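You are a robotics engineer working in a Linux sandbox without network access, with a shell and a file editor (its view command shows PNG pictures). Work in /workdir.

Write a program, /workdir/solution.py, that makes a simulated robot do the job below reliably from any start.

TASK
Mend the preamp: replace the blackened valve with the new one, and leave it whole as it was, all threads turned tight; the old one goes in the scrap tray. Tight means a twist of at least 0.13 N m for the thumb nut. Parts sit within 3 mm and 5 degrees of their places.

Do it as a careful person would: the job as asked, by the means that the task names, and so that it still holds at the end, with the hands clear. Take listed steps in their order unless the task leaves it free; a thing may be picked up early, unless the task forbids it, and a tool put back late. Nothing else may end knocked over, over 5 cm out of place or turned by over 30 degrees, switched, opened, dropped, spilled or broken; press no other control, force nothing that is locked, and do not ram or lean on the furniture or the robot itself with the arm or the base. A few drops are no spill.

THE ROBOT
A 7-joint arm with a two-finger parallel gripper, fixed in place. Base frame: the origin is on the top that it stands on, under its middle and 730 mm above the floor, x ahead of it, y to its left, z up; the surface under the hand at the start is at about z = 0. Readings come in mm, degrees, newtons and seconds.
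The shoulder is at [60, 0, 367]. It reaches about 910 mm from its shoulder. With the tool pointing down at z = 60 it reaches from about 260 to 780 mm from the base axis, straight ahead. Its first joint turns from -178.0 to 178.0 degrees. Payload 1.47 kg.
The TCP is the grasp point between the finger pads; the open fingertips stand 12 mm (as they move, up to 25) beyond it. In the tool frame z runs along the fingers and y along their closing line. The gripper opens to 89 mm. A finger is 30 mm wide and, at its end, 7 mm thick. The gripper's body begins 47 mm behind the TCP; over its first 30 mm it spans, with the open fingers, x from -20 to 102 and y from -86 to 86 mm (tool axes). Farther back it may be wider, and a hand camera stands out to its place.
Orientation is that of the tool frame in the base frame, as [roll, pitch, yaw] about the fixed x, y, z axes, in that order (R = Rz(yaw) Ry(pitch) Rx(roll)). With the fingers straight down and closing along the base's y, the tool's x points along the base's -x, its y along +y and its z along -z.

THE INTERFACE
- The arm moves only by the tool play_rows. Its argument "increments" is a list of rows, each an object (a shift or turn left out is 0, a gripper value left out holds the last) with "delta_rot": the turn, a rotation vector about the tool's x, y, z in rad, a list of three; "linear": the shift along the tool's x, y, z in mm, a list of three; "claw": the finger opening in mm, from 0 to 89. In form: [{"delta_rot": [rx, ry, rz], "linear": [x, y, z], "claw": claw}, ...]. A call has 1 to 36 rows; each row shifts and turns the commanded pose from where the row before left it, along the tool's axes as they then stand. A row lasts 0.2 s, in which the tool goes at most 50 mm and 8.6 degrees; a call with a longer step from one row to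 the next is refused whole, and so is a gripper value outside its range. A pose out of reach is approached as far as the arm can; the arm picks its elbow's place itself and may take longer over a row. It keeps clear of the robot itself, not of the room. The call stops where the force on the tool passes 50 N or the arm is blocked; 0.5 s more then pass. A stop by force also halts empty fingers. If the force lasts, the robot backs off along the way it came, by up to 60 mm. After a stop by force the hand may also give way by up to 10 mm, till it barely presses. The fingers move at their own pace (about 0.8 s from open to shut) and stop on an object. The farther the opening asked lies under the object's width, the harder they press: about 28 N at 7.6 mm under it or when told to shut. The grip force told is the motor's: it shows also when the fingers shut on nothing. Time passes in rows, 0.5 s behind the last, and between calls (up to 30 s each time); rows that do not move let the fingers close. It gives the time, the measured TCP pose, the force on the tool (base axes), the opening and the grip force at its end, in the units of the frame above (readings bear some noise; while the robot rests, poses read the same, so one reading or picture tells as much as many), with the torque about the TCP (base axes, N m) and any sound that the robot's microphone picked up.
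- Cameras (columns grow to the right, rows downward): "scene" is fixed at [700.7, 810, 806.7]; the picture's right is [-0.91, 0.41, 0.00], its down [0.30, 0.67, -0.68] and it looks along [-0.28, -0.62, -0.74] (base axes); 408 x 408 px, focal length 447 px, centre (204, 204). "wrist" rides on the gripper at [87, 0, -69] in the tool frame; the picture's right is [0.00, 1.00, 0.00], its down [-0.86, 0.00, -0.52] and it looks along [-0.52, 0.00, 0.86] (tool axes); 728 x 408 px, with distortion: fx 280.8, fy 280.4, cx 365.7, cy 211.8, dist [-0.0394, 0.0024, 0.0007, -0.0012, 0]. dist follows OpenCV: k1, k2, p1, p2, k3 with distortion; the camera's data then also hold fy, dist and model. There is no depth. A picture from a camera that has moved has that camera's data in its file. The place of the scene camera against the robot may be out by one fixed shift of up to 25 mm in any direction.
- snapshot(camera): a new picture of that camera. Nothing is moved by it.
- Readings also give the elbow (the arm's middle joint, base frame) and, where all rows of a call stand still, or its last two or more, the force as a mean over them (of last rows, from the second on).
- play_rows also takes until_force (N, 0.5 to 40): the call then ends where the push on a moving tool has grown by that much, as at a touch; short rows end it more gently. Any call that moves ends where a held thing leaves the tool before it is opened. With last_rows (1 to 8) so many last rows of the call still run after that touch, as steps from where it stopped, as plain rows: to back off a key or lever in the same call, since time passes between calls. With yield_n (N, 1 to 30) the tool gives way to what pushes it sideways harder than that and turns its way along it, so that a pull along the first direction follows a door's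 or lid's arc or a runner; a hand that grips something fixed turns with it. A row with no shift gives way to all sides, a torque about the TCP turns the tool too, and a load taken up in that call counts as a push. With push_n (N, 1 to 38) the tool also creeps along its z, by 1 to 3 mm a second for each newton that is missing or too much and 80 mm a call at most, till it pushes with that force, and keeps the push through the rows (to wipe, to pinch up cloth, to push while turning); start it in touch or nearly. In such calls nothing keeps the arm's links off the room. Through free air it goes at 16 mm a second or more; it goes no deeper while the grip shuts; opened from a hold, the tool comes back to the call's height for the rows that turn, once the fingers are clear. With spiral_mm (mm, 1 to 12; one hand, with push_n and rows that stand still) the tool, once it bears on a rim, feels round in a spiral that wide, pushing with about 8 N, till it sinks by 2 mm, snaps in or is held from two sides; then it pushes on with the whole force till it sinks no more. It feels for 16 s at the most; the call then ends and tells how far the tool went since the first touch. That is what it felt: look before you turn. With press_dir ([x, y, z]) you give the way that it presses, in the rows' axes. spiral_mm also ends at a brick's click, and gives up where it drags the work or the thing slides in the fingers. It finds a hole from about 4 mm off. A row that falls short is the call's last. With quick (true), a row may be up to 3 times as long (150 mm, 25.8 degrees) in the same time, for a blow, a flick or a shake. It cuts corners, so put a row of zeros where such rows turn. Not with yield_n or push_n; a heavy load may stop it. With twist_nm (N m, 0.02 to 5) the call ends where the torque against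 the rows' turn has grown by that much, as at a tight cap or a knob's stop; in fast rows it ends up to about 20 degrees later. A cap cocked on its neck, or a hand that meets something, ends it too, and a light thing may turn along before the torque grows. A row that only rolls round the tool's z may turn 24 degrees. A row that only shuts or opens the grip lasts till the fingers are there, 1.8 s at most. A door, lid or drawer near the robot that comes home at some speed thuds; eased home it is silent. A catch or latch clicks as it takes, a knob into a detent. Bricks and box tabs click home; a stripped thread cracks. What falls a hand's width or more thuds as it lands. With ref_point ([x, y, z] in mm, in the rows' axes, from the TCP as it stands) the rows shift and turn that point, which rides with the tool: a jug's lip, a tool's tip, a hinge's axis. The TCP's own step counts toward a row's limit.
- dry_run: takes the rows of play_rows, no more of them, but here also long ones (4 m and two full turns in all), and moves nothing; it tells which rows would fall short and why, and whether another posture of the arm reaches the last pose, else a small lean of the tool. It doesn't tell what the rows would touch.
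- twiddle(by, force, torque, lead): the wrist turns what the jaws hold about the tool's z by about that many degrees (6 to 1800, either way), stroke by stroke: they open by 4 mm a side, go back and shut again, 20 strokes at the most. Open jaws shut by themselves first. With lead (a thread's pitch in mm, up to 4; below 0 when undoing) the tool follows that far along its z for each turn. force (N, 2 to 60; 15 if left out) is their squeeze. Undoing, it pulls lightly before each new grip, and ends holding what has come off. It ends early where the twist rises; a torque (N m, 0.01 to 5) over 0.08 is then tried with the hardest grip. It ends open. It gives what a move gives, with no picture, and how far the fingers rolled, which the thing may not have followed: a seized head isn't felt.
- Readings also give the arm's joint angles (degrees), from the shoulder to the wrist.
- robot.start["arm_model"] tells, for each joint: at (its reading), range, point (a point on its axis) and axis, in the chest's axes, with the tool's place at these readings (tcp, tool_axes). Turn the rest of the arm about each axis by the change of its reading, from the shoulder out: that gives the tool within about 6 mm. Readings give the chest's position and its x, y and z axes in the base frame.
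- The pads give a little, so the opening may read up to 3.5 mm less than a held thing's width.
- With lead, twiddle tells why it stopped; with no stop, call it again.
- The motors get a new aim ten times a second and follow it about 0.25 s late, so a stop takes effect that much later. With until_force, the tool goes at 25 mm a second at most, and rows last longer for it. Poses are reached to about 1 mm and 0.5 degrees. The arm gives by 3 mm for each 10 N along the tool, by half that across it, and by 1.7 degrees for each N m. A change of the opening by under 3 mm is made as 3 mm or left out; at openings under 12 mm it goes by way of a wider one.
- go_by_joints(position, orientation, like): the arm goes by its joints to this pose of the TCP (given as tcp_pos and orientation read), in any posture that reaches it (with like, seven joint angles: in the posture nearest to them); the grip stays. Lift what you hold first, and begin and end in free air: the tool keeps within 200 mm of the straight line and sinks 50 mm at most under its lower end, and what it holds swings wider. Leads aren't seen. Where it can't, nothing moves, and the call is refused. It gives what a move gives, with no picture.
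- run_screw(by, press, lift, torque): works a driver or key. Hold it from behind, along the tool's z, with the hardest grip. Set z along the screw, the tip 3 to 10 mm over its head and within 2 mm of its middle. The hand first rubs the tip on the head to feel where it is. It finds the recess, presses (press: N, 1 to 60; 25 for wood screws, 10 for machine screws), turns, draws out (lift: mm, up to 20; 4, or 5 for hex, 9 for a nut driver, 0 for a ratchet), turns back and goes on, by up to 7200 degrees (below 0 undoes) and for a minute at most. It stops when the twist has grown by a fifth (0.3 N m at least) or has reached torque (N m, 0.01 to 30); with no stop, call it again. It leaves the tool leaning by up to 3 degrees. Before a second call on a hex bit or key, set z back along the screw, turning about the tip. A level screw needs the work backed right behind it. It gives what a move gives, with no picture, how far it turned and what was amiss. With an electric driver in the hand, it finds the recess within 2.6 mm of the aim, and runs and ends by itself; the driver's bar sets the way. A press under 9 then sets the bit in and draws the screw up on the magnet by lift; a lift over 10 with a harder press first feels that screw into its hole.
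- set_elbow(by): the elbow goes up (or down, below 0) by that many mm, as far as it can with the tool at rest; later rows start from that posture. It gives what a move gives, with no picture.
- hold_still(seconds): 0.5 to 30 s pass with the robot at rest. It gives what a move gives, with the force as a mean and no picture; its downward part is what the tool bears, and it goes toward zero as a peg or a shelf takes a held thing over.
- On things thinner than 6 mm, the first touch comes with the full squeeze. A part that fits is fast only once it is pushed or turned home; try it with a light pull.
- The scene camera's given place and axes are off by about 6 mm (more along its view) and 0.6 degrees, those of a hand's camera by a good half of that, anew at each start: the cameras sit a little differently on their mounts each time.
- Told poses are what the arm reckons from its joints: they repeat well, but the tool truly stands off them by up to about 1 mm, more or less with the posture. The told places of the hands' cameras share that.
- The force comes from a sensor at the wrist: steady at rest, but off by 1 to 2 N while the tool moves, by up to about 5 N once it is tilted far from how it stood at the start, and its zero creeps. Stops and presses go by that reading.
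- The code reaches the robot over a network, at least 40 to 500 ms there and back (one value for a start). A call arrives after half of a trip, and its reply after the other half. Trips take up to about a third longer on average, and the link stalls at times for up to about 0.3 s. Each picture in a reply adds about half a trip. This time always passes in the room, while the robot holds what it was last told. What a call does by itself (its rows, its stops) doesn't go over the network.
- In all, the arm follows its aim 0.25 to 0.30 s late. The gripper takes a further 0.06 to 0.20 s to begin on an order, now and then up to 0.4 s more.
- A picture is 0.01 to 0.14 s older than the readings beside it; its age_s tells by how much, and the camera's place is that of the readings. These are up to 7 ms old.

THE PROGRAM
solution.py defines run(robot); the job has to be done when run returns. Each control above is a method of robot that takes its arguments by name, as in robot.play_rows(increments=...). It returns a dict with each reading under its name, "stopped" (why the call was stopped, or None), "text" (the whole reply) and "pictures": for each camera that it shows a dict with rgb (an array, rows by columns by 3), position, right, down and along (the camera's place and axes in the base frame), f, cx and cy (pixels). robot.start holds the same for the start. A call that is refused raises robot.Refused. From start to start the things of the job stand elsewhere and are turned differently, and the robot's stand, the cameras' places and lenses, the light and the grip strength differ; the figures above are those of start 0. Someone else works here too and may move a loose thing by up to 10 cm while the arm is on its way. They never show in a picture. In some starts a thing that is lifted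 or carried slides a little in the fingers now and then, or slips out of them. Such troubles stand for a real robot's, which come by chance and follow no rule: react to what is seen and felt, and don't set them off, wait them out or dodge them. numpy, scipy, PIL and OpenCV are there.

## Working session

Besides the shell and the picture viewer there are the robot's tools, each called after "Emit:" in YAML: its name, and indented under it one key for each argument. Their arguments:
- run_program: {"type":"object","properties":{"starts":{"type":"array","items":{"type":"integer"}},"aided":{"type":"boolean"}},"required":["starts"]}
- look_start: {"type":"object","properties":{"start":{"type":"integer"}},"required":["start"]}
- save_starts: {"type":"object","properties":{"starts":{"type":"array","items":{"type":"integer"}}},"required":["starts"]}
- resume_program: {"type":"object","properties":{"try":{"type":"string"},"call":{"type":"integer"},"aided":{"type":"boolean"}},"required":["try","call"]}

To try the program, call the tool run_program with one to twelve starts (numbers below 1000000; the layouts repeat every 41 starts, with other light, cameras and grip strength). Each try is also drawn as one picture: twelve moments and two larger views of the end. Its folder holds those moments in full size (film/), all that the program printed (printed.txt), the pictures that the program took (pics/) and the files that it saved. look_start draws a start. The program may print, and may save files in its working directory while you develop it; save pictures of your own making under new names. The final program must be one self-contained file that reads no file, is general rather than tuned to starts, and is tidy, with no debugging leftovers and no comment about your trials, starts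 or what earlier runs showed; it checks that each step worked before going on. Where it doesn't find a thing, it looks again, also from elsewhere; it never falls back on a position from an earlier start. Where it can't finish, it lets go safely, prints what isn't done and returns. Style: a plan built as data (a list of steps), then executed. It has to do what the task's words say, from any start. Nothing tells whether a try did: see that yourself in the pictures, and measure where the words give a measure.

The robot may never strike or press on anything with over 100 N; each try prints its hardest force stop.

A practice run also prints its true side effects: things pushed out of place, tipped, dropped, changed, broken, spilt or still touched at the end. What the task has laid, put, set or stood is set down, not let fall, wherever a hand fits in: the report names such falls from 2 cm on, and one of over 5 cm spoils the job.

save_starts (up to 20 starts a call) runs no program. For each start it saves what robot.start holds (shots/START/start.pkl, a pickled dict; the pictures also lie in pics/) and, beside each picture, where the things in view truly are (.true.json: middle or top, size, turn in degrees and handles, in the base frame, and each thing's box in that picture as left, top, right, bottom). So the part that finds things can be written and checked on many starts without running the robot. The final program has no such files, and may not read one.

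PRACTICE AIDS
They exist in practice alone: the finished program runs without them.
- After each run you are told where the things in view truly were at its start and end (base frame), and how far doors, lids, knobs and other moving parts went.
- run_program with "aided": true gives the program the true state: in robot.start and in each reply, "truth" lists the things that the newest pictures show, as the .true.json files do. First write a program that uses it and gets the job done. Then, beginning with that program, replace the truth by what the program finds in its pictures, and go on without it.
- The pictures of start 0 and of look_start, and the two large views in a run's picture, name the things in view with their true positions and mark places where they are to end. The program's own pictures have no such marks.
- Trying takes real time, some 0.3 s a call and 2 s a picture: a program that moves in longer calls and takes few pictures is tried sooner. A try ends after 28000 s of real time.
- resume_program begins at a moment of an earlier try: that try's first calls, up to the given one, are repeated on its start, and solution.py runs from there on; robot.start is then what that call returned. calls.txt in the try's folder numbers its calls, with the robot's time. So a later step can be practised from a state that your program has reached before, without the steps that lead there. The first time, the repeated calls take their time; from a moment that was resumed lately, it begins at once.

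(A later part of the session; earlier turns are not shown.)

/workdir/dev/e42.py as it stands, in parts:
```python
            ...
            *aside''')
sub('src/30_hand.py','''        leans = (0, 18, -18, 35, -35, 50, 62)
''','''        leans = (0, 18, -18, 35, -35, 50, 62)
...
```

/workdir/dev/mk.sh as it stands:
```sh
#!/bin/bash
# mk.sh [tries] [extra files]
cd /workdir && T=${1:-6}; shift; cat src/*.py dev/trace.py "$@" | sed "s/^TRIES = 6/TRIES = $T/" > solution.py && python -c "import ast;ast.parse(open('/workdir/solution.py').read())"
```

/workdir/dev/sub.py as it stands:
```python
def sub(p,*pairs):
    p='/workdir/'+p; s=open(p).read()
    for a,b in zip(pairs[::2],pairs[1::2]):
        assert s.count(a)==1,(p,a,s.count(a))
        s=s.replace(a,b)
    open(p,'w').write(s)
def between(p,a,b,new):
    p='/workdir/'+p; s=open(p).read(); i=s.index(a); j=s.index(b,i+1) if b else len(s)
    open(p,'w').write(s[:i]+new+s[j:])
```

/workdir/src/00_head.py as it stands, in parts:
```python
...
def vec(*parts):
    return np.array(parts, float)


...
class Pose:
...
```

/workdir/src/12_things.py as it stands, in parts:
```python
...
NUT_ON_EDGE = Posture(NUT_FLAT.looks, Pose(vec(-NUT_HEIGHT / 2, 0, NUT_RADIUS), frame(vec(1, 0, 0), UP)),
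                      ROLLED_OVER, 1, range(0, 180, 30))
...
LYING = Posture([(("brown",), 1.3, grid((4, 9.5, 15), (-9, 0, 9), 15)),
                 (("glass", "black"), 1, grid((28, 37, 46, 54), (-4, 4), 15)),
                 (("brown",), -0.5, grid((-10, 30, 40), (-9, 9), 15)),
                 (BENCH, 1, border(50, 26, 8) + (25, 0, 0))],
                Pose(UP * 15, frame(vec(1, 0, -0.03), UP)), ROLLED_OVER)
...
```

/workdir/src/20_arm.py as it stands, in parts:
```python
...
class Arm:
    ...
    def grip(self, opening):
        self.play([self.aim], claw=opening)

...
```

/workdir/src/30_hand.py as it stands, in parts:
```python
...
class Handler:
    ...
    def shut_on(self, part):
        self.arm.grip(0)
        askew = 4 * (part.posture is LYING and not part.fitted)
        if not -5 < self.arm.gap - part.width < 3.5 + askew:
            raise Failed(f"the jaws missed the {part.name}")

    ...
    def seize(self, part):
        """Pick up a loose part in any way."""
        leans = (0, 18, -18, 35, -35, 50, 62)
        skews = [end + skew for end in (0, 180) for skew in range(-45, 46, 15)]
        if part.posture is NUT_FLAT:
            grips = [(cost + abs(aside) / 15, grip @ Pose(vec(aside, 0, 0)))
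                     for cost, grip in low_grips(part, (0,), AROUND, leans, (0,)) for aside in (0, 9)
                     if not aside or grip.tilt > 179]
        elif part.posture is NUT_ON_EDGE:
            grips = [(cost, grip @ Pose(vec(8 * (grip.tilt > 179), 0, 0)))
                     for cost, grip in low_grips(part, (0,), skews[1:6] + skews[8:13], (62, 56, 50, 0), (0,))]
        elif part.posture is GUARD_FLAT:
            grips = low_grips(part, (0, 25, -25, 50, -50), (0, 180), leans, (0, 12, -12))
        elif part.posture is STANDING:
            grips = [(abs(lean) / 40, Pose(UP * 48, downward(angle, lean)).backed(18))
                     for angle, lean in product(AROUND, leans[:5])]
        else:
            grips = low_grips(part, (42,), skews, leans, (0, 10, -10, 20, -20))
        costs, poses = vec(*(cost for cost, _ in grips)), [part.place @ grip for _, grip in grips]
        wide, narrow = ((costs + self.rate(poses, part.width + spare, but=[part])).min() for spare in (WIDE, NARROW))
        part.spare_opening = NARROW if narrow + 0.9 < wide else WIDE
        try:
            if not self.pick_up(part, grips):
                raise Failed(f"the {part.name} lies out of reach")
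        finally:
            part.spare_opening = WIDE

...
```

Emit:
run_program:
  starts: [111,112,113,114]

```text
start 111: the program ran to its end; ended at 436 s after 228 calls; force stops 0; side effects: none; picture: runs/046_start111/film.png
truly, at the start (base frame, mm): valve preamp middle [558.0, 337.0, 58.0], turned -125.0 degrees; valve guard middle [543.0, 347.0, 100.0], turned -125.0 degrees; valve middle [560.0, 372.0, 61.0], turned -125.0 degrees; valve middle [760.0, 306.0, 15.0], turned -169.0 degrees; thumb nut middle [590.0, 414.0, 112.0], turned -125.0 degrees; thumb nut middle [496.0, 280.0, 112.0], turned -125.0 degrees; blackened valve middle [526.0, 323.0, 61.0], turned -125.0 degrees; scrap tray top [601.0, 141.0, 4.0], turned -135.0 degrees; noise module middle [530.0, 68.0, 26.0], turned -138.0 degrees; modular synth case middle [351.0, 2.0, 22.0], turned -135.0 degrees; scrap tray middle [601.0, 141.0, 13.0], turned -135.0 degrees
truly, at the end (base frame, mm): valve preamp middle [557.0, 337.0, 58.0], turned -125.0 degrees; valve guard middle [543.0, 347.0, 100.0], turned -125.0 degrees; valve middle [560.0, 372.0, 61.0], turned -125.0 degrees; valve middle [760.0, 306.0, 15.0], turned -169.0 degrees; thumb nut middle [401.0, 593.0, 7.0], turned -151.0 degrees; thumb nut middle [432.0, 395.0, 7.0], turned 134.0 degrees; blackened valve middle [525.0, 323.0, 61.0], turned -125.0 degrees; scrap tray top [601.0, 141.0, 4.0], turned -135.0 degrees; scrap tray middle [601.0, 141.0, 13.0], turned -135.0 degrees; noise module middle [530.0, 68.0, 26.0], turned -138.0 degrees; modular synth case middle [351.0, 2.0, 22.0], turned -135.0 degrees; valve block middle [822.0, 402.0, 10.0], turned -135.0 degrees
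Trying to take off the left thumb nut: stood on edge.
Trying to take off the left thumb nut: the left thumb nut slipped out of the jaws.
Trying to take off the right thumb nut: stood on edge.
The preamp is mended.

start 112: the program ran to its end; ended at 306 s after 158 calls; force stops 0; side effects: none; picture: runs/046_start112/film.png
truly, at the start (base frame, mm): valve preamp middle [421.0, 170.0, 58.0], turned -155.0 degrees; valve guard middle [413.0, 187.0, 100.0], turned -155.0 degrees; valve middle [440.0, 199.0, 61.0], turned -155.0 degrees; valve middle [845.0, 188.0, 15.0], turned 92.0 degrees; thumb nut middle [487.0, 221.0, 112.0], turned -155.0 degrees; thumb nut middle [339.0, 152.0, 112.0], turned -155.0 degrees; blackened valve middle [386.0, 174.0, 61.0], turned -155.0 degrees; scrap tray top [635.0, 128.0, 4.0], turned 121.0 degrees; noise module middle [424.0, -109.0, 26.0], turned -138.0 degrees; preamp leaflet middle [706.0, -98.0, 133.0], turned -136.0 degrees; scrap tray middle [635.0, 128.0, 13.0], turned 121.0 degrees; modular synth case middle [245.0, -175.0, 22.0], turned -135.0 degrees; valve block middle [716.0, 225.0, 10.0], turned -135.0 degrees
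truly, at the end (base frame, mm): valve preamp middle [421.0, 170.0, 58.0], turned -155.0 degrees; valve guard middle [413.0, 187.0, 100.0], turned -155.0 degrees; valve middle [440.0, 200.0, 61.0], turned -155.0 degrees; valve middle [845.0, 188.0, 15.0], turned 92.0 degrees; thumb nut middle [553.0, 272.0, 10.0], turned -162.0 degrees; thumb nut middle [339.0, 152.0, 112.0], turned -155.0 degrees; blackened valve middle [386.0, 174.0, 61.0], turned -155.0 degrees; scrap tray top [635.0, 128.0, 4.0], turned 121.0 degrees; valve block middle [716.0, 225.0, 10.0], turned -135.0 degrees; scrap tray middle [635.0, 128.0, 13.0], turned 121.0 degrees
Trying to take off the left thumb nut: stood on edge.
Trying to take off the left thumb nut: the jaws missed the left thumb nut.
Trying to take off the left thumb nut: the jaws missed the left thumb nut.
Trying to take off the left thumb nut: the jaws missed the left thumb nut.
Not done: take off the left thumb nut; take off the right thumb nut.

start 113: the program ran to its end; ended at 400 s after 216 calls; force stops 0; side effects: none; picture: runs/046_start113/film.png
truly, at the start (base frame, mm): valve preamp middle [600.0, -137.0, 58.0], turned 163.0 degrees; valve guard middle [605.0, -120.0, 100.0], turned 163.0 degrees; valve middle [634.0, -128.0, 61.0], turned 163.0 degrees; valve middle [600.0, -300.0, 15.0], turned -92.0 degrees; thumb nut middle [683.0, -143.0, 112.0], turned 163.0 degrees; thumb nut middle [526.0, -96.0, 112.0], turned 163.0 degrees; blackened valve middle [576.0, -111.0, 61.0], turned 163.0 degrees; scrap tray top [375.0, -325.0, 4.0], turned 180.0 degrees
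truly, at the end (base frame, mm): valve preamp middle [600.0, -137.0, 58.0], turned 163.0 degrees; valve guard middle [605.0, -119.0, 100.0], turned 163.0 degrees; valve middle [634.0, -128.0, 61.0], turned 163.0 degrees; valve middle [600.0, -300.0, 15.0], turned -92.0 degrees; thumb nut middle [721.0, 1.0, 7.0], turned 53.0 degrees; thumb nut middle [504.0, 0.0, 7.0], turned -36.0 degrees; blackened valve middle [576.0, -111.0, 61.0], turned 163.0 degrees; scrap tray top [375.0, -325.0, 4.0], turned 180.0 degrees; scrap tray middle [375.0, -325.0, 13.0], turned 180.0 degrees; valve block middle [715.0, -297.0, 10.0], turned 180.0 degrees; noise module middle [273.0, -327.0, 26.0], turned 177.0 degrees
Trying to take off the left thumb nut: stood on edge.
Trying to take off the right thumb nut: stood on edge.
The preamp is mended.

start 114: the program ran to its end; ended at 521 s after 235 calls; force stops 0; side effects: none; picture: runs/046_start114/film.png
truly, at the start (base frame, mm): valve preamp middle [580.0, 415.0, 58.0], turned -98.0 degrees; valve guard middle [562.0, 417.0, 100.0], turned -98.0 degrees; valve middle [566.0, 447.0, 61.0], turned -98.0 degrees; valve middle [680.0, 229.0, 15.0], turned -74.0 degrees; thumb nut middle [573.0, 498.0, 112.0], turned -98.0 degrees; thumb nut middle [551.0, 336.0, 112.0], turned -98.0 degrees; blackened valve middle [558.0, 387.0, 61.0], turned -98.0 degrees; scrap tray top [543.0, 163.0, 4.0], turned -2.0 degrees
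truly, at the end (base frame, mm): valve preamp middle [567.0, 409.0, 58.0], turned -98.0 degrees; valve guard middle [549.0, 411.0, 100.0], turned -98.0 degrees; valve middle [680.0, 229.0, 15.0], turned -74.0 degrees; thumb nut middle [431.0, 414.0, 7.0], turned 160.0 degrees; thumb nut middle [432.0, 253.0, 7.0], turned 122.0 degrees; blackened valve middle [545.0, 382.0, 61.0], turned -98.0 degrees; scrap tray top [543.0, 163.0, 4.0], turned -2.0 degrees; scrap tray middle [543.0, 163.0, 13.0], turned -2.0 degrees; noise module middle [495.0, 33.0, 26.0], turned -138.0 degrees; modular synth case middle [316.0, -33.0, 22.0], turned -135.0 degrees; valve block middle [786.0, 366.0, 10.0], turned -135.0 degrees; preamp leaflet middle [836.0, 128.0, 133.0], turned -133.0 degrees
Trying to take off the left thumb nut: stood on edge.
Trying to take off the right thumb nut: stood on edge.
The preamp is mended.
```

```bash
cd /workdir && W=200 dev/ctx 046 112 'FAILED the jaws missed' 12 1 1;  W=200 dev/ctx 046 112 'FAILED the jaws missed' 9 1 2; echo; W=200 dev/ctx 046 111 'slipped' 12 1 1; grep -h "hold \[" runs/046_start*/trace.txt; sed -n '/^def hand_/,/^$/p' src/10_fit.py
```

```text
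 best(1) 100 match 0.54 moved [-3.67 -3.86 -0.22] [-6.31 0.14 -0.01]
 best(45) 100 match 0.76 moved [-6.73 -1.41 -0.23] [-3.7 0.52 0. ]
 seen new valve True [822.35 181.35 14.77] 22.31 
#102 199.60 swing<travel<approach [551.7,280.7,179.4] az 78.00 q7 -48 F [0.4,-0.1,-0.6] Mz 0.01 gap 0.00 
#103 201.00 grip<travel<approach [552.4,280.6,180.0] az 78.00 q7 -48 F [0.0,-0.2,-0.2] Mz 0.00 gap 34.80 
#104 206.30 touch<touch<travel uf10 [552.0,280.5,72.6] az 77.90 q7 -47 F [0.0,-0.1,-0.1] Mz 0.01 gap 34.80 
#106 look
 best(1) 58 match 0.96 moved [-0.07 -0.22 -0.11] [-0.13 -0.58 0. ]
 seen left thumb nut True [552.63 266.25 9.34] 107.93 
#107 209.20 come_down<close_on<pick_up [552.7,280.1,60.6] az 77.90 q7 -47 F [-0.1,-0.2,0.0] Mz 0.00 gap 34.80 
#108 211.90 touch<touch<come_down uf6 [552.7,280.0,27.4] az 77.90 q7 -47 F [0.0,-0.2,-0.2] Mz 0.00 gap 34.80 
#109 213.30 grip<shut_on<close_on [552.7,280.0,27.5] az 77.90 q7 -47 F [-0.1,-0.2,0.1] Mz 0.00 gap 23.60 
 FAILED the jaws missed the left thumb nut
#110 214.80 grip<get_clear<recover [552.7,280.0,27.5] az 77.90 q7 -47 F [0.0,-0.1,-0.2] Mz 0.00 gap 37.20 
#125 242.90 swing<travel<approach [553.2,280.4,179.9] az 78.40 q7 -48 F [0.1,-0.2,0.1] Mz 0.01 gap 0.00 
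#126 244.50 grip<travel<approach [553.3,280.4,180.0] az 78.30 q7 -48 F [-0.1,-0.3,0.0] Mz 0.00 gap 34.80 
#127 249.80 touch<touch<travel uf10 [552.7,279.8,72.6] az 78.30 q7 -48 F [0.2,0.0,0.0] Mz 0.01 gap 34.80 
#129 look
 best(1) 58 match 0.95 moved [ 0.02 -0.89 -0.17] [-0.11 -0.57 -0. ]
 seen left thumb nut True [553.27 265.71 9.28] 108.24 
#130 252.70 come_down<close_on<pick_up [553.3,279.0,60.7] az 78.30 q7 -48 F [0.1,-0.1,-0.2] Mz 0.01 gap 34.80 
#131 255.30 touch<touch<come_down uf6 [553.1,279.3,27.7] az 78.30 q7 -48 F [0.1,-0.2,-0.1] Mz 0.01 gap 34.80 
#132 256.70 grip<shut_on<close_on [552.9,279.2,27.4] az 78.30 q7 -48 F [0.1,-0.3,0.1] Mz 0.01 gap 23.60 
 FAILED the jaws missed the left thumb nut
#133 258.20 grip<get_clear<recover [553.0,279.2,27.4] az 78.30 q7 -48 F [0.3,-0.3,-0.1] Mz 0.01 gap 37.20 

 best(15) 58 match 0.62 moved [1.84 3.23 0.11] [ 0. -0. 0.]
 seen left thumb nut True [486.07 489.24 9.01] 46.81 
#108 198.20 come_down<close_on<pick_up [486.8,490.0,60.2] az 47.20 q7 2 F [0.1,-0.2,-0.2] Mz -0.01 gap 34.90 
#109 200.80 touch<touch<come_down uf6 [487.0,490.7,27.6] az 47.20 q7 3 F [0.1,-0.4,0.4] Mz 0.00 gap 34.90 
#110 202.10 grip<shut_on<close_on [487.1,490.7,27.7] az 47.20 q7 3 F [0.0,-0.2,0.4] Mz -0.01 gap 20.10 
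 hold [-1.77 0. 18.69] [165.02 89.62 -14.98]
#111 203.20 pick_up<seize<recover [487.2,490.0,37.7] az 47.20 q7 3 F [-0.1,-0.4,-0.4] Mz 0.00 gap 20.10 
#112 204.90 pick_up<seize<recover [486.9,489.8,70.7] az 47.20 q7 3 F [0.2,-0.3,-0.5] Mz -0.01 gap 20.10 
#113 207.30 travel<put_aside<_put [487.1,490.6,179.9] az 47.20 q7 3 F [-0.1,-0.5,-0.4] Mz -0.01 gap 20.10 
#114 209.50 swing<swing<travel [469.4,466.7,147.8] az 12.70 q7 66 F [0.2,-1.0,-0.5] Mz 0.05 gap 20.10 
#115 211.60 swing<swing<travel [475.2,492.5,179.5] az -30.00 q7 129 F [0.0,-1.4,-0.8] Mz 0.16 gap 20.10 
#116 215.70 touch<touch<travel uf10 [475.2,492.4,91.1] az -29.90 q7 133 F [0.2,-1.4,-0.3] Mz 0.15 gap 0.00 STOP stopped in row 18: the held thing left the tool 
 FAILED the left thumb nut slipped out of the jaws
#117 217.20 grip<get_clear<recover [475.3,492.7,91.6] az -30.00 q7 133 F [0.3,-1.7,-0.2] Mz 0.18 gap 29.90 
   hold [ 0.  -0.  27.5] [180.   0.   0.]
   hold [-1.77  0.   18.69] [165.02  89.62 -14.98]
   hold [-0.  -0.  27.5] [180.   0.   0.]
   hold [-14.03   0.    18.5 ] [-19.31  89.67 -19.31]
   hold [ 0.   0.  27.5] [180.   0.   0.]
   hold [-0.  -0.  27.5] [180.   0.  -0.]
   hold [-14.6   -0.    18.74] [-14.81  89.61 -14.81]
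   hold [ 0.   0.  27.5] [180.   0.   0.]
   hold [-14.07   0.    18.38] [ 0.68 89.43  0.68]
   hold [ 0.  -0.  27.5] [180.   0.   0.]
   hold [-14.54   0.    19.11] [-62.94  89.85 -62.94]
   hold [ 0.  -0.  27.5] [180.   0.   0.]
   hold [-1.15 -0.   18.93] [175.56  89.77  -4.44]
def hand_model(gap):
    """The fingers and the gripper's body as they stand in the hand camera's way, in the tool frame."""
    tip, half = finger_tip(gap), gap / 2
    model = Model().box(-38, 38, -55, 55, -160, -68)
    for inner, outer, width, z0, z1 in ((0, 7, 15, tip - 20, tip), (0, 15, 15, tip - 46, tip - 19),
                                        (4, 38, 18, tip - 72, tip - 46), (10, 70, 18, -100, tip - 62)):
        model.box(-width, width, half + inner, half + outer, z0, z1)
        model.box(-width, width, -half - outer, -half - inner, z0, z1)
    return model

def hand_bulk(gap):
    """The room that the fingers take up, and that of the gripper with its camera and the wrist."""
    tip, half = finger_tip(gap), gap / 2
    fingers = Model()
    body = (Model().box(-38, 38, -62, 62, -160, -68).box(78, 132, -20, 20, -110, -62)
            .box(38, 110, -20, 20, -160, -100).box(-60, -33, -25, 25, -135, -98).drum(0, 0, -320, -160, 60)
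            .box(-22, 22, -half - 52, half + 52, -85, tip - 46))
    for side in (-1, 1):
        fingers.box(-15, 15, *sorted(side * (half + vec(0, 7))), tip - 20, tip)
        fingers.box(-15, 15, *sorted(side * (half + vec(0, 15))), tip - 46, tip - 19)
    return fingers, body

def hand_skin(gap):
    fingers, body = hand_bulk(gap)
    return np.vstack([fingers.skin(15), body.skin(32)])
```

```bash
cd /workdir && for f in runs/046_start*/trace.txt runs/044_start*/trace.txt; do grep -B4 -A0 "hold \[.* \(-\?8[0-9]\|-\?2[0-9]\|-\?3[0-9]\)\.[0-9]* .*\]$" $f | grep -A3 "seen.*nut" | grep "seen\|shut_on" | sed 's/grip<shut_on<close_on//' | cut -c1-130 | sed "s|^|${f:5:12} |"; done
```

```text
046_start111    seen left thumb nut True [486.07 489.24   9.01] 46.81 
046_start111 #110 202.10   [487.1, 490.7, 27.7] az 47.20 q7 3 F [0.0, -0.2, 0.4] Mz -0.01 gap 20.10  
046_start111    seen right thumb nut True [433.88 334.39   8.92] 134.74 
046_start111 #215 408.70   [424.1, 344.5, 27.4] az 133.60 q7 -88 F [0.1, -0.2, 0.4] Mz 0.01 gap 20.10  
046_start113    seen left thumb nut True [695.22 -60.16   9.04] 92.28 
046_start113 #109 193.70   [694.7, -45.6, 27.8] az 92.50 q7 -95 F [0.0, 0.3, 0.6] Mz 0.00 gap 20.00  
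046_start113    seen right thumb nut True [461.4  -18.9    9.07] 62.76 
046_start113 #203 371.50   [467.7, -6.4, 27.5] az 63.80 q7 -64 F [0.0, -0.2, 0.0] Mz 0.00 gap 20.00  
046_start114    seen left thumb nut True [450.93 470.89   9.01] -133.77 
046_start114 #126 267.30   [439.8, 462.1, 28.1] az -148.70 q7 -158 F [0.0, -0.6, 0.1] Mz -0.02 gap 20.00  
046_start114    seen right thumb nut True [453.08 268.34   8.87] -44.80 
046_start114 #222 491.90   [453.8, 267.4, 27.8] az -47.90 q7 82 F [0.0, -1.1, -0.1] Mz -0.01 gap 20.00  
044_start46/    seen right thumb nut True [503.41 198.64  -0.  ] 135.10 
044_start46/ #456 782.60   [502.9, 198.8, 27.4] az -74.70 q7 98 F [0.2, 0.2, -0.5] Mz -0.01 gap 18.90  
044_start63/    seen left thumb nut True [450.49 467.68  -0.15] 149.90 
044_start63/ #376 681.00   [450.8, 467.4, 27.2] az 120.00 q7 -68 F [0.7, -0.1, 0.3] Mz 0.01 gap 19.60  
044_start71/    seen right thumb nut True [342.21 269.63  -0.09] 120.10 
044_start71/ #455 858.10   [342.2, 270.0, 27.7] az 90.00 q7 -46 F [-0.6, -1.1, 0.9] Mz 0.03 gap 19.20  
044_start71/    seen right thumb nut True [452.8   42.78   9.26] -134.47 
044_start71/ #552 1033.20   [448.8, 42.4, 28.2] az 30.70 q7 -174 F [0.1, -1.4, 0.6] Mz 0.15 gap 20.00  
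044_start71/    seen right thumb nut True [451.96  22.27  -0.1 ] 60.05 
044_start71/ #572 1072.80   [451.8, 22.3, 27.3] az 60.10 q7 -56 F [0.1, -0.6, 1.0] Mz 0.02 gap 20.00  
044_start74/    seen left thumb nut True [434.52 530.46   9.32] 80.86 
044_start74/ #107 181.50   [434.1, 527.7, 28.5] az 83.60 q7 -154 F [0.0, 0.0, 0.2] Mz 0.02 gap 20.00  
```

```bash
cd /workdir && python3 - <<'E'
import sys; sys.path.insert(0,'dev')
from sub import sub
sub('src/30_hand.py',
'''        askew = 4 * (part.posture is LYING and not part.fitted)
''','''        askew = 4 * (part.posture in (LYING, NUT_ON_EDGE) and not part.fitted)
''',
'''            grips = [(cost, grip @ Pose(vec(8 * (grip.tilt > 179), 0, 0)))
''','''            grips = [(2 * cost, grip @ Pose(vec(8 * (grip.tilt > 179), 0, 0)))
''')
E
dev/mk.sh 6
```

```text
(no output)
```

Emit:
run_program:
  starts: [107,108,163,115,116,117,118,119,120,121,123,124]

```text
start 107: the program ran to its end; ended at 830 s after 496 calls; force stops 0; side effects: none; picture: runs/047_start107/film.png
truly, at the start (base frame, mm): valve preamp middle [428.0, 418.0, 58.0], turned -145.0 degrees; valve guard middle [418.0, 432.0, 100.0], turned -145.0 degrees; valve middle [442.0, 449.0, 61.0], turned -145.0 degrees; valve middle [752.0, 270.0, 15.0], turned -89.0 degrees; thumb nut middle [485.0, 479.0, 112.0], turned -146.0 degrees; thumb nut middle [350.0, 386.0, 112.0], turned -146.0 degrees; blackened valve middle [393.0, 415.0, 61.0], turned -145.0 degrees; scrap tray top [326.0, 142.0, 4.0], turned -159.0 degrees; scrap tray middle [326.0, 142.0, 13.0], turned -159.0 degrees; noise module middle [354.0, -38.0, 26.0], turned -138.0 degrees; valve block middle [645.0, 296.0, 10.0], turned -135.0 degrees
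truly, at the end (base frame, mm): valve preamp middle [428.0, 417.0, 58.0], turned -146.0 degrees; valve guard middle [419.0, 433.0, 100.0], turned -146.0 degrees; valve middle [443.0, 449.0, 61.0], turned -146.0 degrees; valve middle [393.0, 415.0, 62.0], turned -146.0 degrees; thumb nut middle [485.0, 479.0, 112.0], turned 84.0 degrees; thumb nut middle [350.0, 386.0, 112.0], turned -6.0 degrees; blackened valve middle [331.0, 145.0, 19.0], turned -8.0 degrees; scrap tray top [326.0, 142.0, 4.0], turned -159.0 degrees; valve block middle [645.0, 296.0, 10.0], turned -135.0 degrees; scrap tray middle [326.0, 142.0, 13.0], turned -159.0 degrees
The preamp is mended.

start 108: the program ran to its end; ended at 872 s after 497 calls; force stops 0; side effects: none; picture: runs/047_start108/film.png
truly, at the start (base frame, mm): valve preamp middle [437.0, 270.0, 58.0], turned -120.0 degrees; valve guard middle [422.0, 279.0, 100.0], turned -120.0 degrees; valve middle [437.0, 305.0, 61.0], turned -120.0 degrees; valve middle [625.0, 414.0, 15.0], turned -9.0 degrees; thumb nut middle [463.0, 350.0, 112.0], turned -120.0 degrees; thumb nut middle [380.0, 208.0, 112.0], turned -120.0 degrees; blackened valve middle [407.0, 253.0, 61.0], turned -120.0 degrees; scrap tray top [561.0, 149.0, 4.0], turned -36.0 degrees; preamp leaflet middle [663.0, -2.0, 133.0], turned -132.0 degrees; noise module middle [354.0, -38.0, 26.0], turned -138.0 degrees; scrap tray middle [561.0, 149.0, 13.0], turned -36.0 degrees; modular synth leaflet middle [335.0, -349.0, 133.0], turned -135.0 degrees; modular synth case middle [175.0, -104.0, 22.0], turned -135.0 degrees
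truly, at the end (base frame, mm): valve preamp middle [437.0, 270.0, 58.0], turned -120.0 degrees; valve guard middle [422.0, 279.0, 100.0], turned -120.0 degrees; valve middle [437.0, 305.0, 61.0], turned -120.0 degrees; valve middle [406.0, 253.0, 61.0], turned -120.0 degrees; thumb nut middle [463.0, 350.0, 112.0], turned 13.0 degrees; thumb nut middle [380.0, 208.0, 112.0], turned -14.0 degrees; blackened valve middle [556.0, 149.0, 19.0], turned 121.0 degrees; scrap tray top [561.0, 149.0, 4.0], turned -36.0 degrees; scrap tray middle [561.0, 149.0, 13.0], turned -36.0 degrees; valve block middle [645.0, 296.0, 10.0], turned -135.0 degrees; preamp leaflet middle [663.0, -2.0, 133.0], turned -132.0 degrees; noise module middle [354.0, -38.0, 26.0], turned -138.0 degrees
Trying to put the guard back: the guard slipped out of the jaws.
The preamp is mended.

start 163: the program ran to its end; ended at 946 s after 527 calls; force stops 0; side effects: none; picture: runs/047_start163/film.png
truly, at the start (base frame, mm): valve preamp middle [636.0, 150.0, 58.0], turned -138.0 degrees; valve guard middle [624.0, 164.0, 100.0], turned -138.0 degrees; valve middle [647.0, 184.0, 61.0], turned -138.0 degrees; valve middle [431.0, 109.0, 15.0], turned -53.0 degrees; thumb nut middle [685.0, 218.0, 112.0], turned -138.0 degrees; thumb nut middle [563.0, 109.0, 112.0], turned -138.0 degrees; blackened valve middle [602.0, 143.0, 61.0], turned -138.0 degrees; scrap tray top [495.0, 36.0, 4.0], turned -135.0 degrees; noise module middle [424.0, -38.0, 26.0], turned -138.0 degrees; modular synth leaflet middle [406.0, -349.0, 133.0], turned -135.0 degrees; scrap tray middle [495.0, 36.0, 13.0], turned -135.0 degrees; modular synth case middle [245.0, -104.0, 22.0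], turned -135.0 degrees; preamp leaflet middle [739.0, -11.0, 133.0], turned -134.0 degrees
truly, at the end (base frame, mm): valve preamp middle [636.0, 150.0, 58.0], turned -138.0 degrees; valve guard middle [625.0, 164.0, 100.0], turned -138.0 degrees; valve middle [647.0, 184.0, 61.0], turned -138.0 degrees; valve middle [602.0, 144.0, 61.0], turned -138.0 degrees; thumb nut middle [685.0, 218.0, 112.0], turned -76.0 degrees; thumb nut middle [563.0, 109.0, 112.0], turned -13.0 degrees; blackened valve middle [499.0, 32.0, 19.0], turned 30.0 degrees; scrap tray top [496.0, 35.0, 4.0], turned -135.0 degrees; preamp leaflet middle [739.0, -11.0, 133.0], turned -134.0 degrees; valve block middle [715.0, 296.0, 10.0], turned -135.0 degrees; scrap tray middle [496.0, 35.0, 13.0], turned -135.0 degrees; noise module middle [424.0, -38.0, 26.0], turned -138.0 degrees
Trying to fit the new valve: the fingers met something at the new valve.
The preamp is mended.

start 115: the program ran to its end; ended at 867 s after 509 calls; force stops 0; side effects: none; picture: runs/047_start115/film.png
truly, at the start (base frame, mm): valve preamp middle [652.0, 194.0, 58.0], turned 176.0 degrees; valve guard middle [653.0, 212.0, 100.0], turned 176.0 degrees; valve middle [683.0, 210.0, 61.0], turned 176.0 degrees; valve middle [688.0, 384.0, 15.0], turned 26.0 degrees; thumb nut middle [735.0, 207.0, 112.0], turned 176.0 degrees; thumb nut middle [572.0, 218.0, 112.0], turned 176.0 degrees; blackened valve middle [623.0, 214.0, 61.0], turned 176.0 degrees; scrap tray top [566.0, 36.0, 4.0], turned -135.0 degrees
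truly, at the end (base frame, mm): valve preamp middle [652.0, 194.0, 58.0], turned 176.0 degrees; valve guard middle [653.0, 212.0, 100.0], turned 176.0 degrees; valve middle [683.0, 210.0, 61.0], turned 176.0 degrees; valve middle [623.0, 214.0, 62.0], turned 176.0 degrees; thumb nut middle [735.0, 207.0, 112.0], turned 90.0 degrees; thumb nut middle [571.0, 217.0, 112.0], turned -44.0 degrees; blackened valve middle [570.0, 32.0, 19.0], turned 54.0 degrees; scrap tray top [566.0, 36.0, 4.0], turned -135.0 degrees; preamp leaflet middle [794.0, -18.0, 133.0], turned -133.0 degrees; valve block middle [786.0, 296.0, 10.0], turned -135.0 degrees; scrap tray middle [566.0, 36.0, 13.0], turned -135.0 degrees; noise module middle [495.0, -38.0, 26.0], turned -138.0 degrees
The preamp is mended.

start 116: the program ran to its end; ended at 1153 s after 555 calls; force stops 0; side effects: none; picture: runs/047_start116/film.png
truly, at the start (base frame, mm): valve preamp middle [421.0, 409.0, 58.0], turned -128.0 degrees; valve guard middle [407.0, 420.0, 100.0], turned -128.0 degrees; valve middle [425.0, 443.0, 61.0], turned -128.0 degrees; valve middle [806.0, 288.0, 15.0], turned 59.0 degrees; thumb nut middle [457.0, 484.0, 112.0], turned -128.0 degrees; thumb nut middle [357.0, 355.0, 112.0], turned -128.0 degrees; blackened valve middle [389.0, 396.0, 61.0], turned -128.0 degrees; scrap tray top [412.0, 91.0, 4.0], turned 149.0 degrees; scrap tray middle [412.0, 91.0, 13.0], turned 149.0 degrees
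truly, at the end (base frame, mm): valve preamp middle [419.0, 409.0, 58.0], turned -127.0 degrees; valve guard middle [405.0, 421.0, 100.0], turned -127.0 degrees; valve middle [423.0, 444.0, 61.0], turned -127.0 degrees; valve middle [387.0, 396.0, 61.0], turned -127.0 degrees; thumb nut middle [454.0, 485.0, 112.0], turned -26.0 degrees; thumb nut middle [356.0, 354.0, 112.0], turned -154.0 degrees; blackened valve middle [412.0, 101.0, 19.0], turned -26.0 degrees; scrap tray top [412.0, 91.0, 4.0], turned 149.0 degrees; valve block middle [645.0, 296.0, 10.0], turned -135.0 degrees
The preamp is mended.

start 117: the program ran to its end; ended at 926 s after 508 calls; force stops 0; side effects: none; picture: runs/047_start117/film.png
truly, at the start (base frame, mm): valve preamp middle [49.0, 596.0, 58.0], turned -98.0 degrees; valve guard middle [31.0, 599.0, 100.0], turned -98.0 degrees; valve middle [35.0, 628.0, 61.0], turned -98.0 degrees; valve middle [212.0, 618.0, 15.0], turned 99.0 degrees; thumb nut middle [43.0, 680.0, 112.0], turned -98.0 degrees; thumb nut middle [19.0, 518.0, 112.0], turned -98.0 degrees; blackened valve middle [26.0, 569.0, 61.0], turned -98.0 degrees; scrap tray top [239.0, 379.0, 4.0], turned 179.0 degrees; scrap tray middle [239.0, 379.0, 13.0], turned 179.0 degrees
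truly, at the end (base frame, mm): valve preamp middle [49.0, 596.0, 58.0], turned -98.0 degrees; valve guard middle [31.0, 600.0, 100.0], turned -98.0 degrees; valve middle [35.0, 628.0, 61.0], turned -98.0 degrees; valve middle [27.0, 569.0, 62.0], turned -98.0 degrees; thumb nut middle [43.0, 680.0, 112.0], turned 65.0 degrees; thumb nut middle [19.0, 518.0, 112.0], turned 161.0 degrees; blackened valve middle [248.0, 373.0, 19.0], turned -3.0 degrees; scrap tray top [239.0, 379.0, 4.0], turned 179.0 degrees; valve block middle [297.0, 715.0, 10.0], turned -90.0 degrees; scrap tray middle [239.0, 379.0, 13.0], turned 179.0 degrees
Trying to take off the right thumb nut: the right thumb nut slipped out of the jaws.
The preamp is mended.

start 118: the program ran to its end; ended at 938 s after 514 calls; force stops 0; side effects: none; picture: runs/047_start118/film.png
truly, at the start (base frame, mm): valve preamp middle [586.0, 369.0, 58.0], turned 149.0 degrees; valve guard middle [595.0, 385.0, 100.0], turned 149.0 degrees; valve middle [621.0, 370.0, 61.0], turned 149.0 degrees; valve middle [784.0, 297.0, 14.0], turned -141.0 degrees; thumb nut middle [666.0, 343.0, 112.0], turned 149.0 degrees; thumb nut middle [525.0, 427.0, 112.0], turned 149.0 degrees; blackened valve middle [569.0, 400.0, 61.0], turned 149.0 degrees; scrap tray top [566.0, 106.0, 4.0], turned -135.0 degrees; scrap tray middle [566.0, 106.0, 13.0], turned -135.0 degrees; noise module middle [495.0, 33.0, 26.0], turned -138.0 degrees; preamp leaflet middle [791.0, 55.0, 133.0], turned -138.0 degrees; modular synth case middle [316.0, -33.0, 22.0], turned -135.0 degrees; valve block middle [806.0, 354.0, 10.0], turned -130.0 degrees
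truly, at the end (base frame, mm): valve preamp middle [586.0, 369.0, 58.0], turned 150.0 degrees; valve guard middle [596.0, 385.0, 100.0], turned 150.0 degrees; valve middle [621.0, 370.0, 61.0], turned 150.0 degrees; valve middle [569.0, 400.0, 62.0], turned 150.0 degrees; thumb nut middle [666.0, 343.0, 112.0], turned -104.0 degrees; thumb nut middle [524.0, 426.0, 112.0], turned -111.0 degrees; blackened valve middle [558.0, 104.0, 19.0], turned -145.0 degrees; scrap tray top [566.0, 106.0, 4.0], turned -135.0 degrees; valve block middle [806.0, 354.0, 10.0], turned -130.0 degrees; scrap tray middle [566.0, 106.0, 13.0], turned -135.0 degrees; preamp leaflet middle [791.0, 55.0, 133.0], turned -138.0 degrees
The preamp is mended.

start 119: the program ran to its end; ended at 896 s after 499 calls; force stops 0; side effects: none; picture: runs/047_start119/film.png
truly, at the start (base frame, mm): valve preamp middle [496.0, 287.0, 58.0], turned -161.0 degrees; valve guard middle [490.0, 304.0, 100.0], turned -161.0 degrees; valve middle [518.0, 314.0, 61.0], turned -161.0 degrees; valve middle [686.0, 218.0, 15.0], turned 108.0 degrees; thumb nut middle [568.0, 331.0, 112.0], turned -161.0 degrees; thumb nut middle [413.0, 277.0, 112.0], turned -161.0 degrees; blackened valve middle [462.0, 294.0, 61.0], turned -161.0 degrees; scrap tray top [601.0, 71.0, 4.0], turned -135.0 degrees
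truly, at the end (base frame, mm): valve preamp middle [496.0, 287.0, 58.0], turned -161.0 degrees; valve guard middle [490.0, 305.0, 100.0], turned -161.0 degrees; valve middle [518.0, 314.0, 61.0], turned -161.0 degrees; valve middle [462.0, 294.0, 61.0], turned -161.0 degrees; thumb nut middle [568.0, 331.0, 112.0], turned 37.0 degrees; thumb nut middle [413.0, 277.0, 112.0], turned 20.0 degrees; blackened valve middle [592.0, 81.0, 19.0], turned 48.0 degrees; scrap tray top [601.0, 71.0, 4.0], turned -135.0 degrees; scrap tray middle [601.0, 71.0, 13.0], turned -135.0 degrees; noise module middle [530.0, -3.0, 26.0], turned -138.0 degrees
The preamp is mended.

start 120: the program ran to its end; ended at 811 s after 487 calls; force stops 0; side effects: none; picture: runs/047_start120/film.png
truly, at the start (base frame, mm): valve preamp middle [542.0, 338.0, 58.0], turned 158.0 degrees; valve guard middle [549.0, 355.0, 100.0], turned 158.0 degrees; valve middle [577.0, 344.0, 61.0], turned 158.0 degrees; valve middle [490.0, 72.0, 15.0], turned -179.0 degrees; thumb nut middle [625.0, 324.0, 112.0], turned 158.0 degrees; thumb nut middle [473.0, 386.0, 112.0], turned 158.0 degrees; blackened valve middle [521.0, 366.0, 61.0], turned 158.0 degrees; scrap tray top [675.0, 124.0, 4.0], turned -105.0 degrees; noise module middle [460.0, -73.0, 26.0], turned -138.0 degrees; modular synth case middle [281.0, -139.0, 22.0], turned -135.0 degrees; preamp leaflet middle [771.0, -49.0, 133.0], turned -135.0 degrees; modular synth leaflet middle [441.0, -384.0, 133.0], turned -135.0 degrees; scrap tray middle [675.0, 124.0, 13.0], turned -105.0 degrees
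truly, at the end (base frame, mm): valve preamp middle [542.0, 338.0, 58.0], turned 158.0 degrees; valve guard middle [549.0, 355.0, 100.0], turned 158.0 degrees; valve middle [577.0, 344.0, 61.0], turned 158.0 degrees; valve middle [521.0, 367.0, 61.0], turned 158.0 degrees; thumb nut middle [625.0, 324.0, 112.0], turned -99.0 degrees; thumb nut middle [473.0, 386.0, 112.0], turned -19.0 degrees; blackened valve middle [667.0, 118.0, 19.0], turned -121.0 degrees; scrap tray top [675.0, 124.0, 4.0], turned -105.0 degrees; valve block middle [751.0, 261.0, 10.0], turned -135.0 degrees; scrap tray middle [675.0, 124.0, 13.0], turned -105.0 degrees
The preamp is mended.

start 121: the program ran to its end; ended at 1126 s after 576 calls; force stops 0; side effects: none; picture: runs/047_start121/film.png
truly, at the start (base frame, mm): valve preamp middle [638.0, 357.0, 58.0], turned -91.0 degrees; valve guard middle [620.0, 358.0, 100.0], turned -91.0 degrees; valve middle [620.0, 388.0, 61.0], turned -91.0 degrees; valve middle [793.0, 279.0, 15.0], turned -100.0 degrees; thumb nut middle [622.0, 440.0, 112.0], turned -91.0 degrees; thumb nut middle [618.0, 276.0, 112.0], turned -91.0 degrees; blackened valve middle [619.0, 328.0, 61.0], turned -91.0 degrees; scrap tray top [636.0, 106.0, 4.0], turned -135.0 degrees; noise module middle [566.0, 33.0, 26.0], turned -138.0 degrees; modular synth case middle [387.0, -33.0, 22.0], turned -135.0 degrees; scrap tray middle [636.0, 106.0, 13.0], turned -135.0 degrees
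truly, at the end (base frame, mm): valve preamp middle [637.0, 357.0, 58.0], turned -91.0 degrees; valve guard middle [620.0, 358.0, 100.0], turned -91.0 degrees; valve middle [620.0, 388.0, 61.0], turned -91.0 degrees; valve middle [619.0, 327.0, 61.0], turned -91.0 degrees; thumb nut middle [621.0, 440.0, 112.0], turned -14.0 degrees; thumb nut middle [617.0, 276.0, 112.0], turned -35.0 degrees; blackened valve middle [637.0, 96.0, 19.0], turned 43.0 degrees; scrap tray top [636.0, 106.0, 4.0], turned -135.0 degrees; valve block middle [857.0, 367.0, 10.0], turned -135.0 degrees; scrap tray middle [636.0, 106.0, 13.0], turned -135.0 degrees; preamp leaflet middle [880.0, 77.0, 133.0], turned -132.0 degrees
Trying to fit the new valve: the new valve slipped out of the jaws.
The preamp is mended.

start 123: the program ran to its end; ended at 844 s after 497 calls; force stops 0; side effects: none; picture: runs/047_start123/film.png
truly, at the start (base frame, mm): valve preamp middle [554.0, 371.0, 58.0], turned -114.0 degrees; valve guard middle [538.0, 379.0, 100.0], turned -114.0 degrees; valve middle [550.0, 406.0, 61.0], turned -114.0 degrees; valve middle [405.0, 238.0, 15.0], turned 122.0 degrees; thumb nut middle [570.0, 454.0, 112.0], turned -114.0 degrees; thumb nut middle [505.0, 304.0, 112.0], turned -114.0 degrees; blackened valve middle [526.0, 351.0, 61.0], turned -114.0 degrees; scrap tray top [498.0, 67.0, 4.0], turned 67.0 degrees
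truly, at the end (base frame, mm): valve preamp middle [554.0, 371.0, 58.0], turned -114.0 degrees; valve guard middle [537.0, 379.0, 100.0], turned -114.0 degrees; valve middle [550.0, 406.0, 61.0], turned -114.0 degrees; valve middle [526.0, 352.0, 61.0], turned -114.0 degrees; thumb nut middle [570.0, 454.0, 112.0], turned -110.0 degrees; thumb nut middle [504.0, 304.0, 112.0], turned -4.0 degrees; blackened valve middle [481.0, 90.0, 18.0], turned -110.0 degrees; scrap tray top [499.0, 67.0, 4.0], turned 67.0 degrees; valve block middle [716.0, 225.0, 10.0], turned -135.0 degrees; scrap tray middle [499.0, 67.0, 13.0], turned 67.0 degrees
The preamp is mended.

start 124: the program ran to its end; ended at 906 s after 475 calls; force stops 0; side effects: none; picture: runs/047_start124/film.png
truly, at the start (base frame, mm): valve preamp middle [451.0, 250.0, 58.0], turned -146.0 degrees; valve guard middle [441.0, 265.0, 100.0], turned -146.0 degrees; valve middle [466.0, 281.0, 61.0], turned -146.0 degrees; valve middle [572.0, 70.0, 15.0], turned -62.0 degrees; thumb nut middle [510.0, 310.0, 112.0], turned -146.0 degrees; thumb nut middle [373.0, 219.0, 112.0], turned -146.0 degrees; blackened valve middle [416.0, 248.0, 61.0], turned -146.0 degrees; scrap tray top [495.0, -35.0, 4.0], turned -135.0 degrees; scrap tray middle [495.0, -35.0, 13.0], turned -135.0 degrees; noise module middle [424.0, -109.0, 26.0], turned -138.0 degrees; modular synth case middle [245.0, -175.0, 22.0], turned -135.0 degrees; preamp leaflet middle [719.0, -94.0, 133.0], turned -134.0 degrees
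truly, at the end (base frame, mm): valve preamp middle [451.0, 250.0, 58.0], turned -146.0 degrees; valve guard middle [442.0, 265.0, 100.0], turned -146.0 degrees; valve middle [466.0, 281.0, 61.0], turned -146.0 degrees; valve middle [417.0, 248.0, 61.0], turned -146.0 degrees; thumb nut middle [510.0, 310.0, 112.0], turned 9.0 degrees; thumb nut middle [373.0, 219.0, 112.0], turned 9.0 degrees; blackened valve middle [510.0, -40.0, 19.0], turned 16.0 degrees; scrap tray top [495.0, -35.0, 4.0], turned -135.0 degrees; valve block middle [716.0, 225.0, 10.0], turned -135.0 degrees; scrap tray middle [495.0, -35.0, 13.0], turned -135.0 degrees
The preamp is mended.
```

```bash
cd /workdir; dev/st 047 | cut -c1-260; grep -l "crack\|thud" runs/047_start*/trace.txt; W=170 dev/ctx 047 108 'FAILED' 7 0; W=170 dev/ctx 047 121 'FAILED' 7 0;  W=170 dev/ctx 047 163 'FAILED' 9 0
```

```text
start107 | pop | F l102.0 s100.7 snap | l132.3 s120.0 | l142.2 s137.7 tw40 tw1! | l142.6 s137.5 tw20! | |
start108 | pop | l101.7 s100.3 snap | F F l132.4 s120.5 | l142.5 s137.7 tw21! | l143.9 s139.3 tw10! | |
start115 | pop | F | l102.1 s100.2 snap | l131.9 s120.0 | l142.7 s137.9 tw1! | l142.8 s138.3 tw21! | |
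start116 | pop | F l101.9 s100.5 snap | l132.9 s120.8 | l137.4 s137.8 s142.2 s141.7 s141.2 s141.0 s140.2 s139.8 tw1! | l142.7 s138.4 tw11! | |
start117 | thud F F | pop | F l102.2 s101.0 snap | l135.1 s123.1 | l142.7 s141.3 s138.0 tw10! | l142.3 s137.5 tw40 tw1! | |
start118 | pop | F | l102.3 s101.8 s100.9 snap | l133.0 s120.9 | l142.1 s141.9 s142.1 tw20! | l142.7 s142.0 s139.4 s142.8 tw1! | |
start119 | pop | F | F l104.4 s103.2 snap | l135.0 s122.9 | l142.5 s140.9 s137.2 tw21! | l142.3 s141.2 s137.5 tw10! | |
start120 | pop | F | l102.0 s100.8 snap | l132.9 s120.7 | l142.5 s137.9 tw16! | l142.4 s141.9 s137.5 tw11! | |
start121 | pop | F | F F F l101.3 s100.9 s101.4 s100.8 snap | l132.4 s120.2 | l142.5 s137.9 tw40 tw1! | l142.2 s137.3 tw10! | |
start123 | pop | F | l102.0 s100.5 snap | l132.8 s121.0 | l143.3 s138.8 tw1! | l143.1 s142.3 s138.4 tw27! | |
start124 | pop | l102.3 s100.9 snap | l132.8 s120.6 | l142.6 s141.2 s137.9 tw17! | l142.4 s137.5 tw11! | |
start163 | pop | F | F l101.5 s99.5 snap | l131.9 s120.1 | l142.6 s141.5 s138.0 tw10! | l142.2 s141.5 s137.4 tw20! | |
runs/047_start117/trace.txt
#282 496.00 come_down<close_on<pick_up [306.5,342.2,58.7] az 59.90 q7 -5 F [-0.3,-0.2,-0.1] Mz 0.00 gap 60.50 
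#283 498.60 touch<touch<come_down uf6 [306.7,342.5,26.2] az 59.90 q7 -5 F [-0.2,-0.4,-0.1] Mz 0.00 gap 60.50 
#284 500.50 grip<shut_on<close_on [306.7,342.4,26.2] az 59.90 q7 -5 F [-0.3,-0.7,1.7] Mz -0.01 gap 44.00 
 hold [-0.12 0. 15.62] [180. 0.04 179.83]
#285 501.80 pick_up<fetch<fit_guard [306.5,342.0,35.4] az 59.90 q7 -5 F [-0.4,-0.3,-1.2] Mz 0.00 gap 44.00 
#286 502.80 pick_up<fetch<fit_guard [306.4,341.3,70.3] az 59.90 q7 -6 F [-0.3,-0.4,-0.3] Mz -0.01 gap 40.00 
#287 503.60 travel<line_up<fit_guard [306.6,342.8,76.6] az 59.90 q7 -6 F [-0.4,-0.4,-0.3] Mz 0.00 gap 0.00 STOP stopped in row 1: the held thing left the tool 
 FAILED the arm was stopped on its way: stopped in row 1: the held thing left the tool
#186 364.70 travel<inspect<scrap_old_valve [618.3,328.0,230.0] az 108.80 q7 -77 F [-0.7,-0.1,-0.3] Mz 0.00 gap 27.70 
#187 366.20 swing<travel<inspect [641.9,105.0,230.0] az 108.60 q7 -98 F [-0.5,-0.4,0.2] Mz 0.01 gap 27.70 
#188 367.50 touch<touch<travel uf10 [643.0,105.5,222.1] az 108.70 q7 -98 F [-0.3,0.0,-0.4] Mz 0.01 gap 27.70 
#190 look
 best(1) 90 match 0.99 moved [-3.85 0.93 -0. ] [-0. 0. 0.32]
 seen scrap tray True [638.72 106.41 -0. ] -134.68 
#191 REFUSED it found no way there; nothing moved {'position': [623.0,122.0,180.0],'like': [25.0,28.0,0.0,115.0,-76.0,48.0,130.0],'orientation': [180.0,-50.0,-45.0]} from
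 FAILED the robot refused: it found no way there; nothing moved
== lay the blackened valve in the scrap tray 14
#190 341.50 travel<inspect<scrap_old_valve [601.4,142.7,229.8] az 61.70 q7 -47 F [-0.1,-0.1,-0.7] Mz 0.01 gap 27.80 
#191 343.00 swing<travel<inspect [491.0,26.8,230.2] az 61.70 q7 -58 F [0.2,-0.3,-0.2] Mz 0.01 gap 27.80 
#192 344.10 touch<touch<travel uf10 [490.7,26.8,222.5] az 61.70 q7 -58 F [0.1,-0.2,-0.1] Mz 0.02 gap 27.80 
#194 look
 best(1) 90 match 0.66 moved [-1.86 0.25 -0. ] [ 0. 0. -0.14]
 best(1) 90 match 0.98 moved [ 0.07 3.19 -0. ] [ 0. -0. 0.04]
 seen scrap tray True [494.69 32.9 -0. ] 44.54 
#195 REFUSED it found no way there; nothing moved {'position': [480.0,47.0,180.0],'like': [20.0,4.0,0.0,147.0,-82.0,41.0,137.0],'orientation': [180.0,-45.0,-45.0]} from N
 FAILED the robot refused: it found no way there; nothing moved
```

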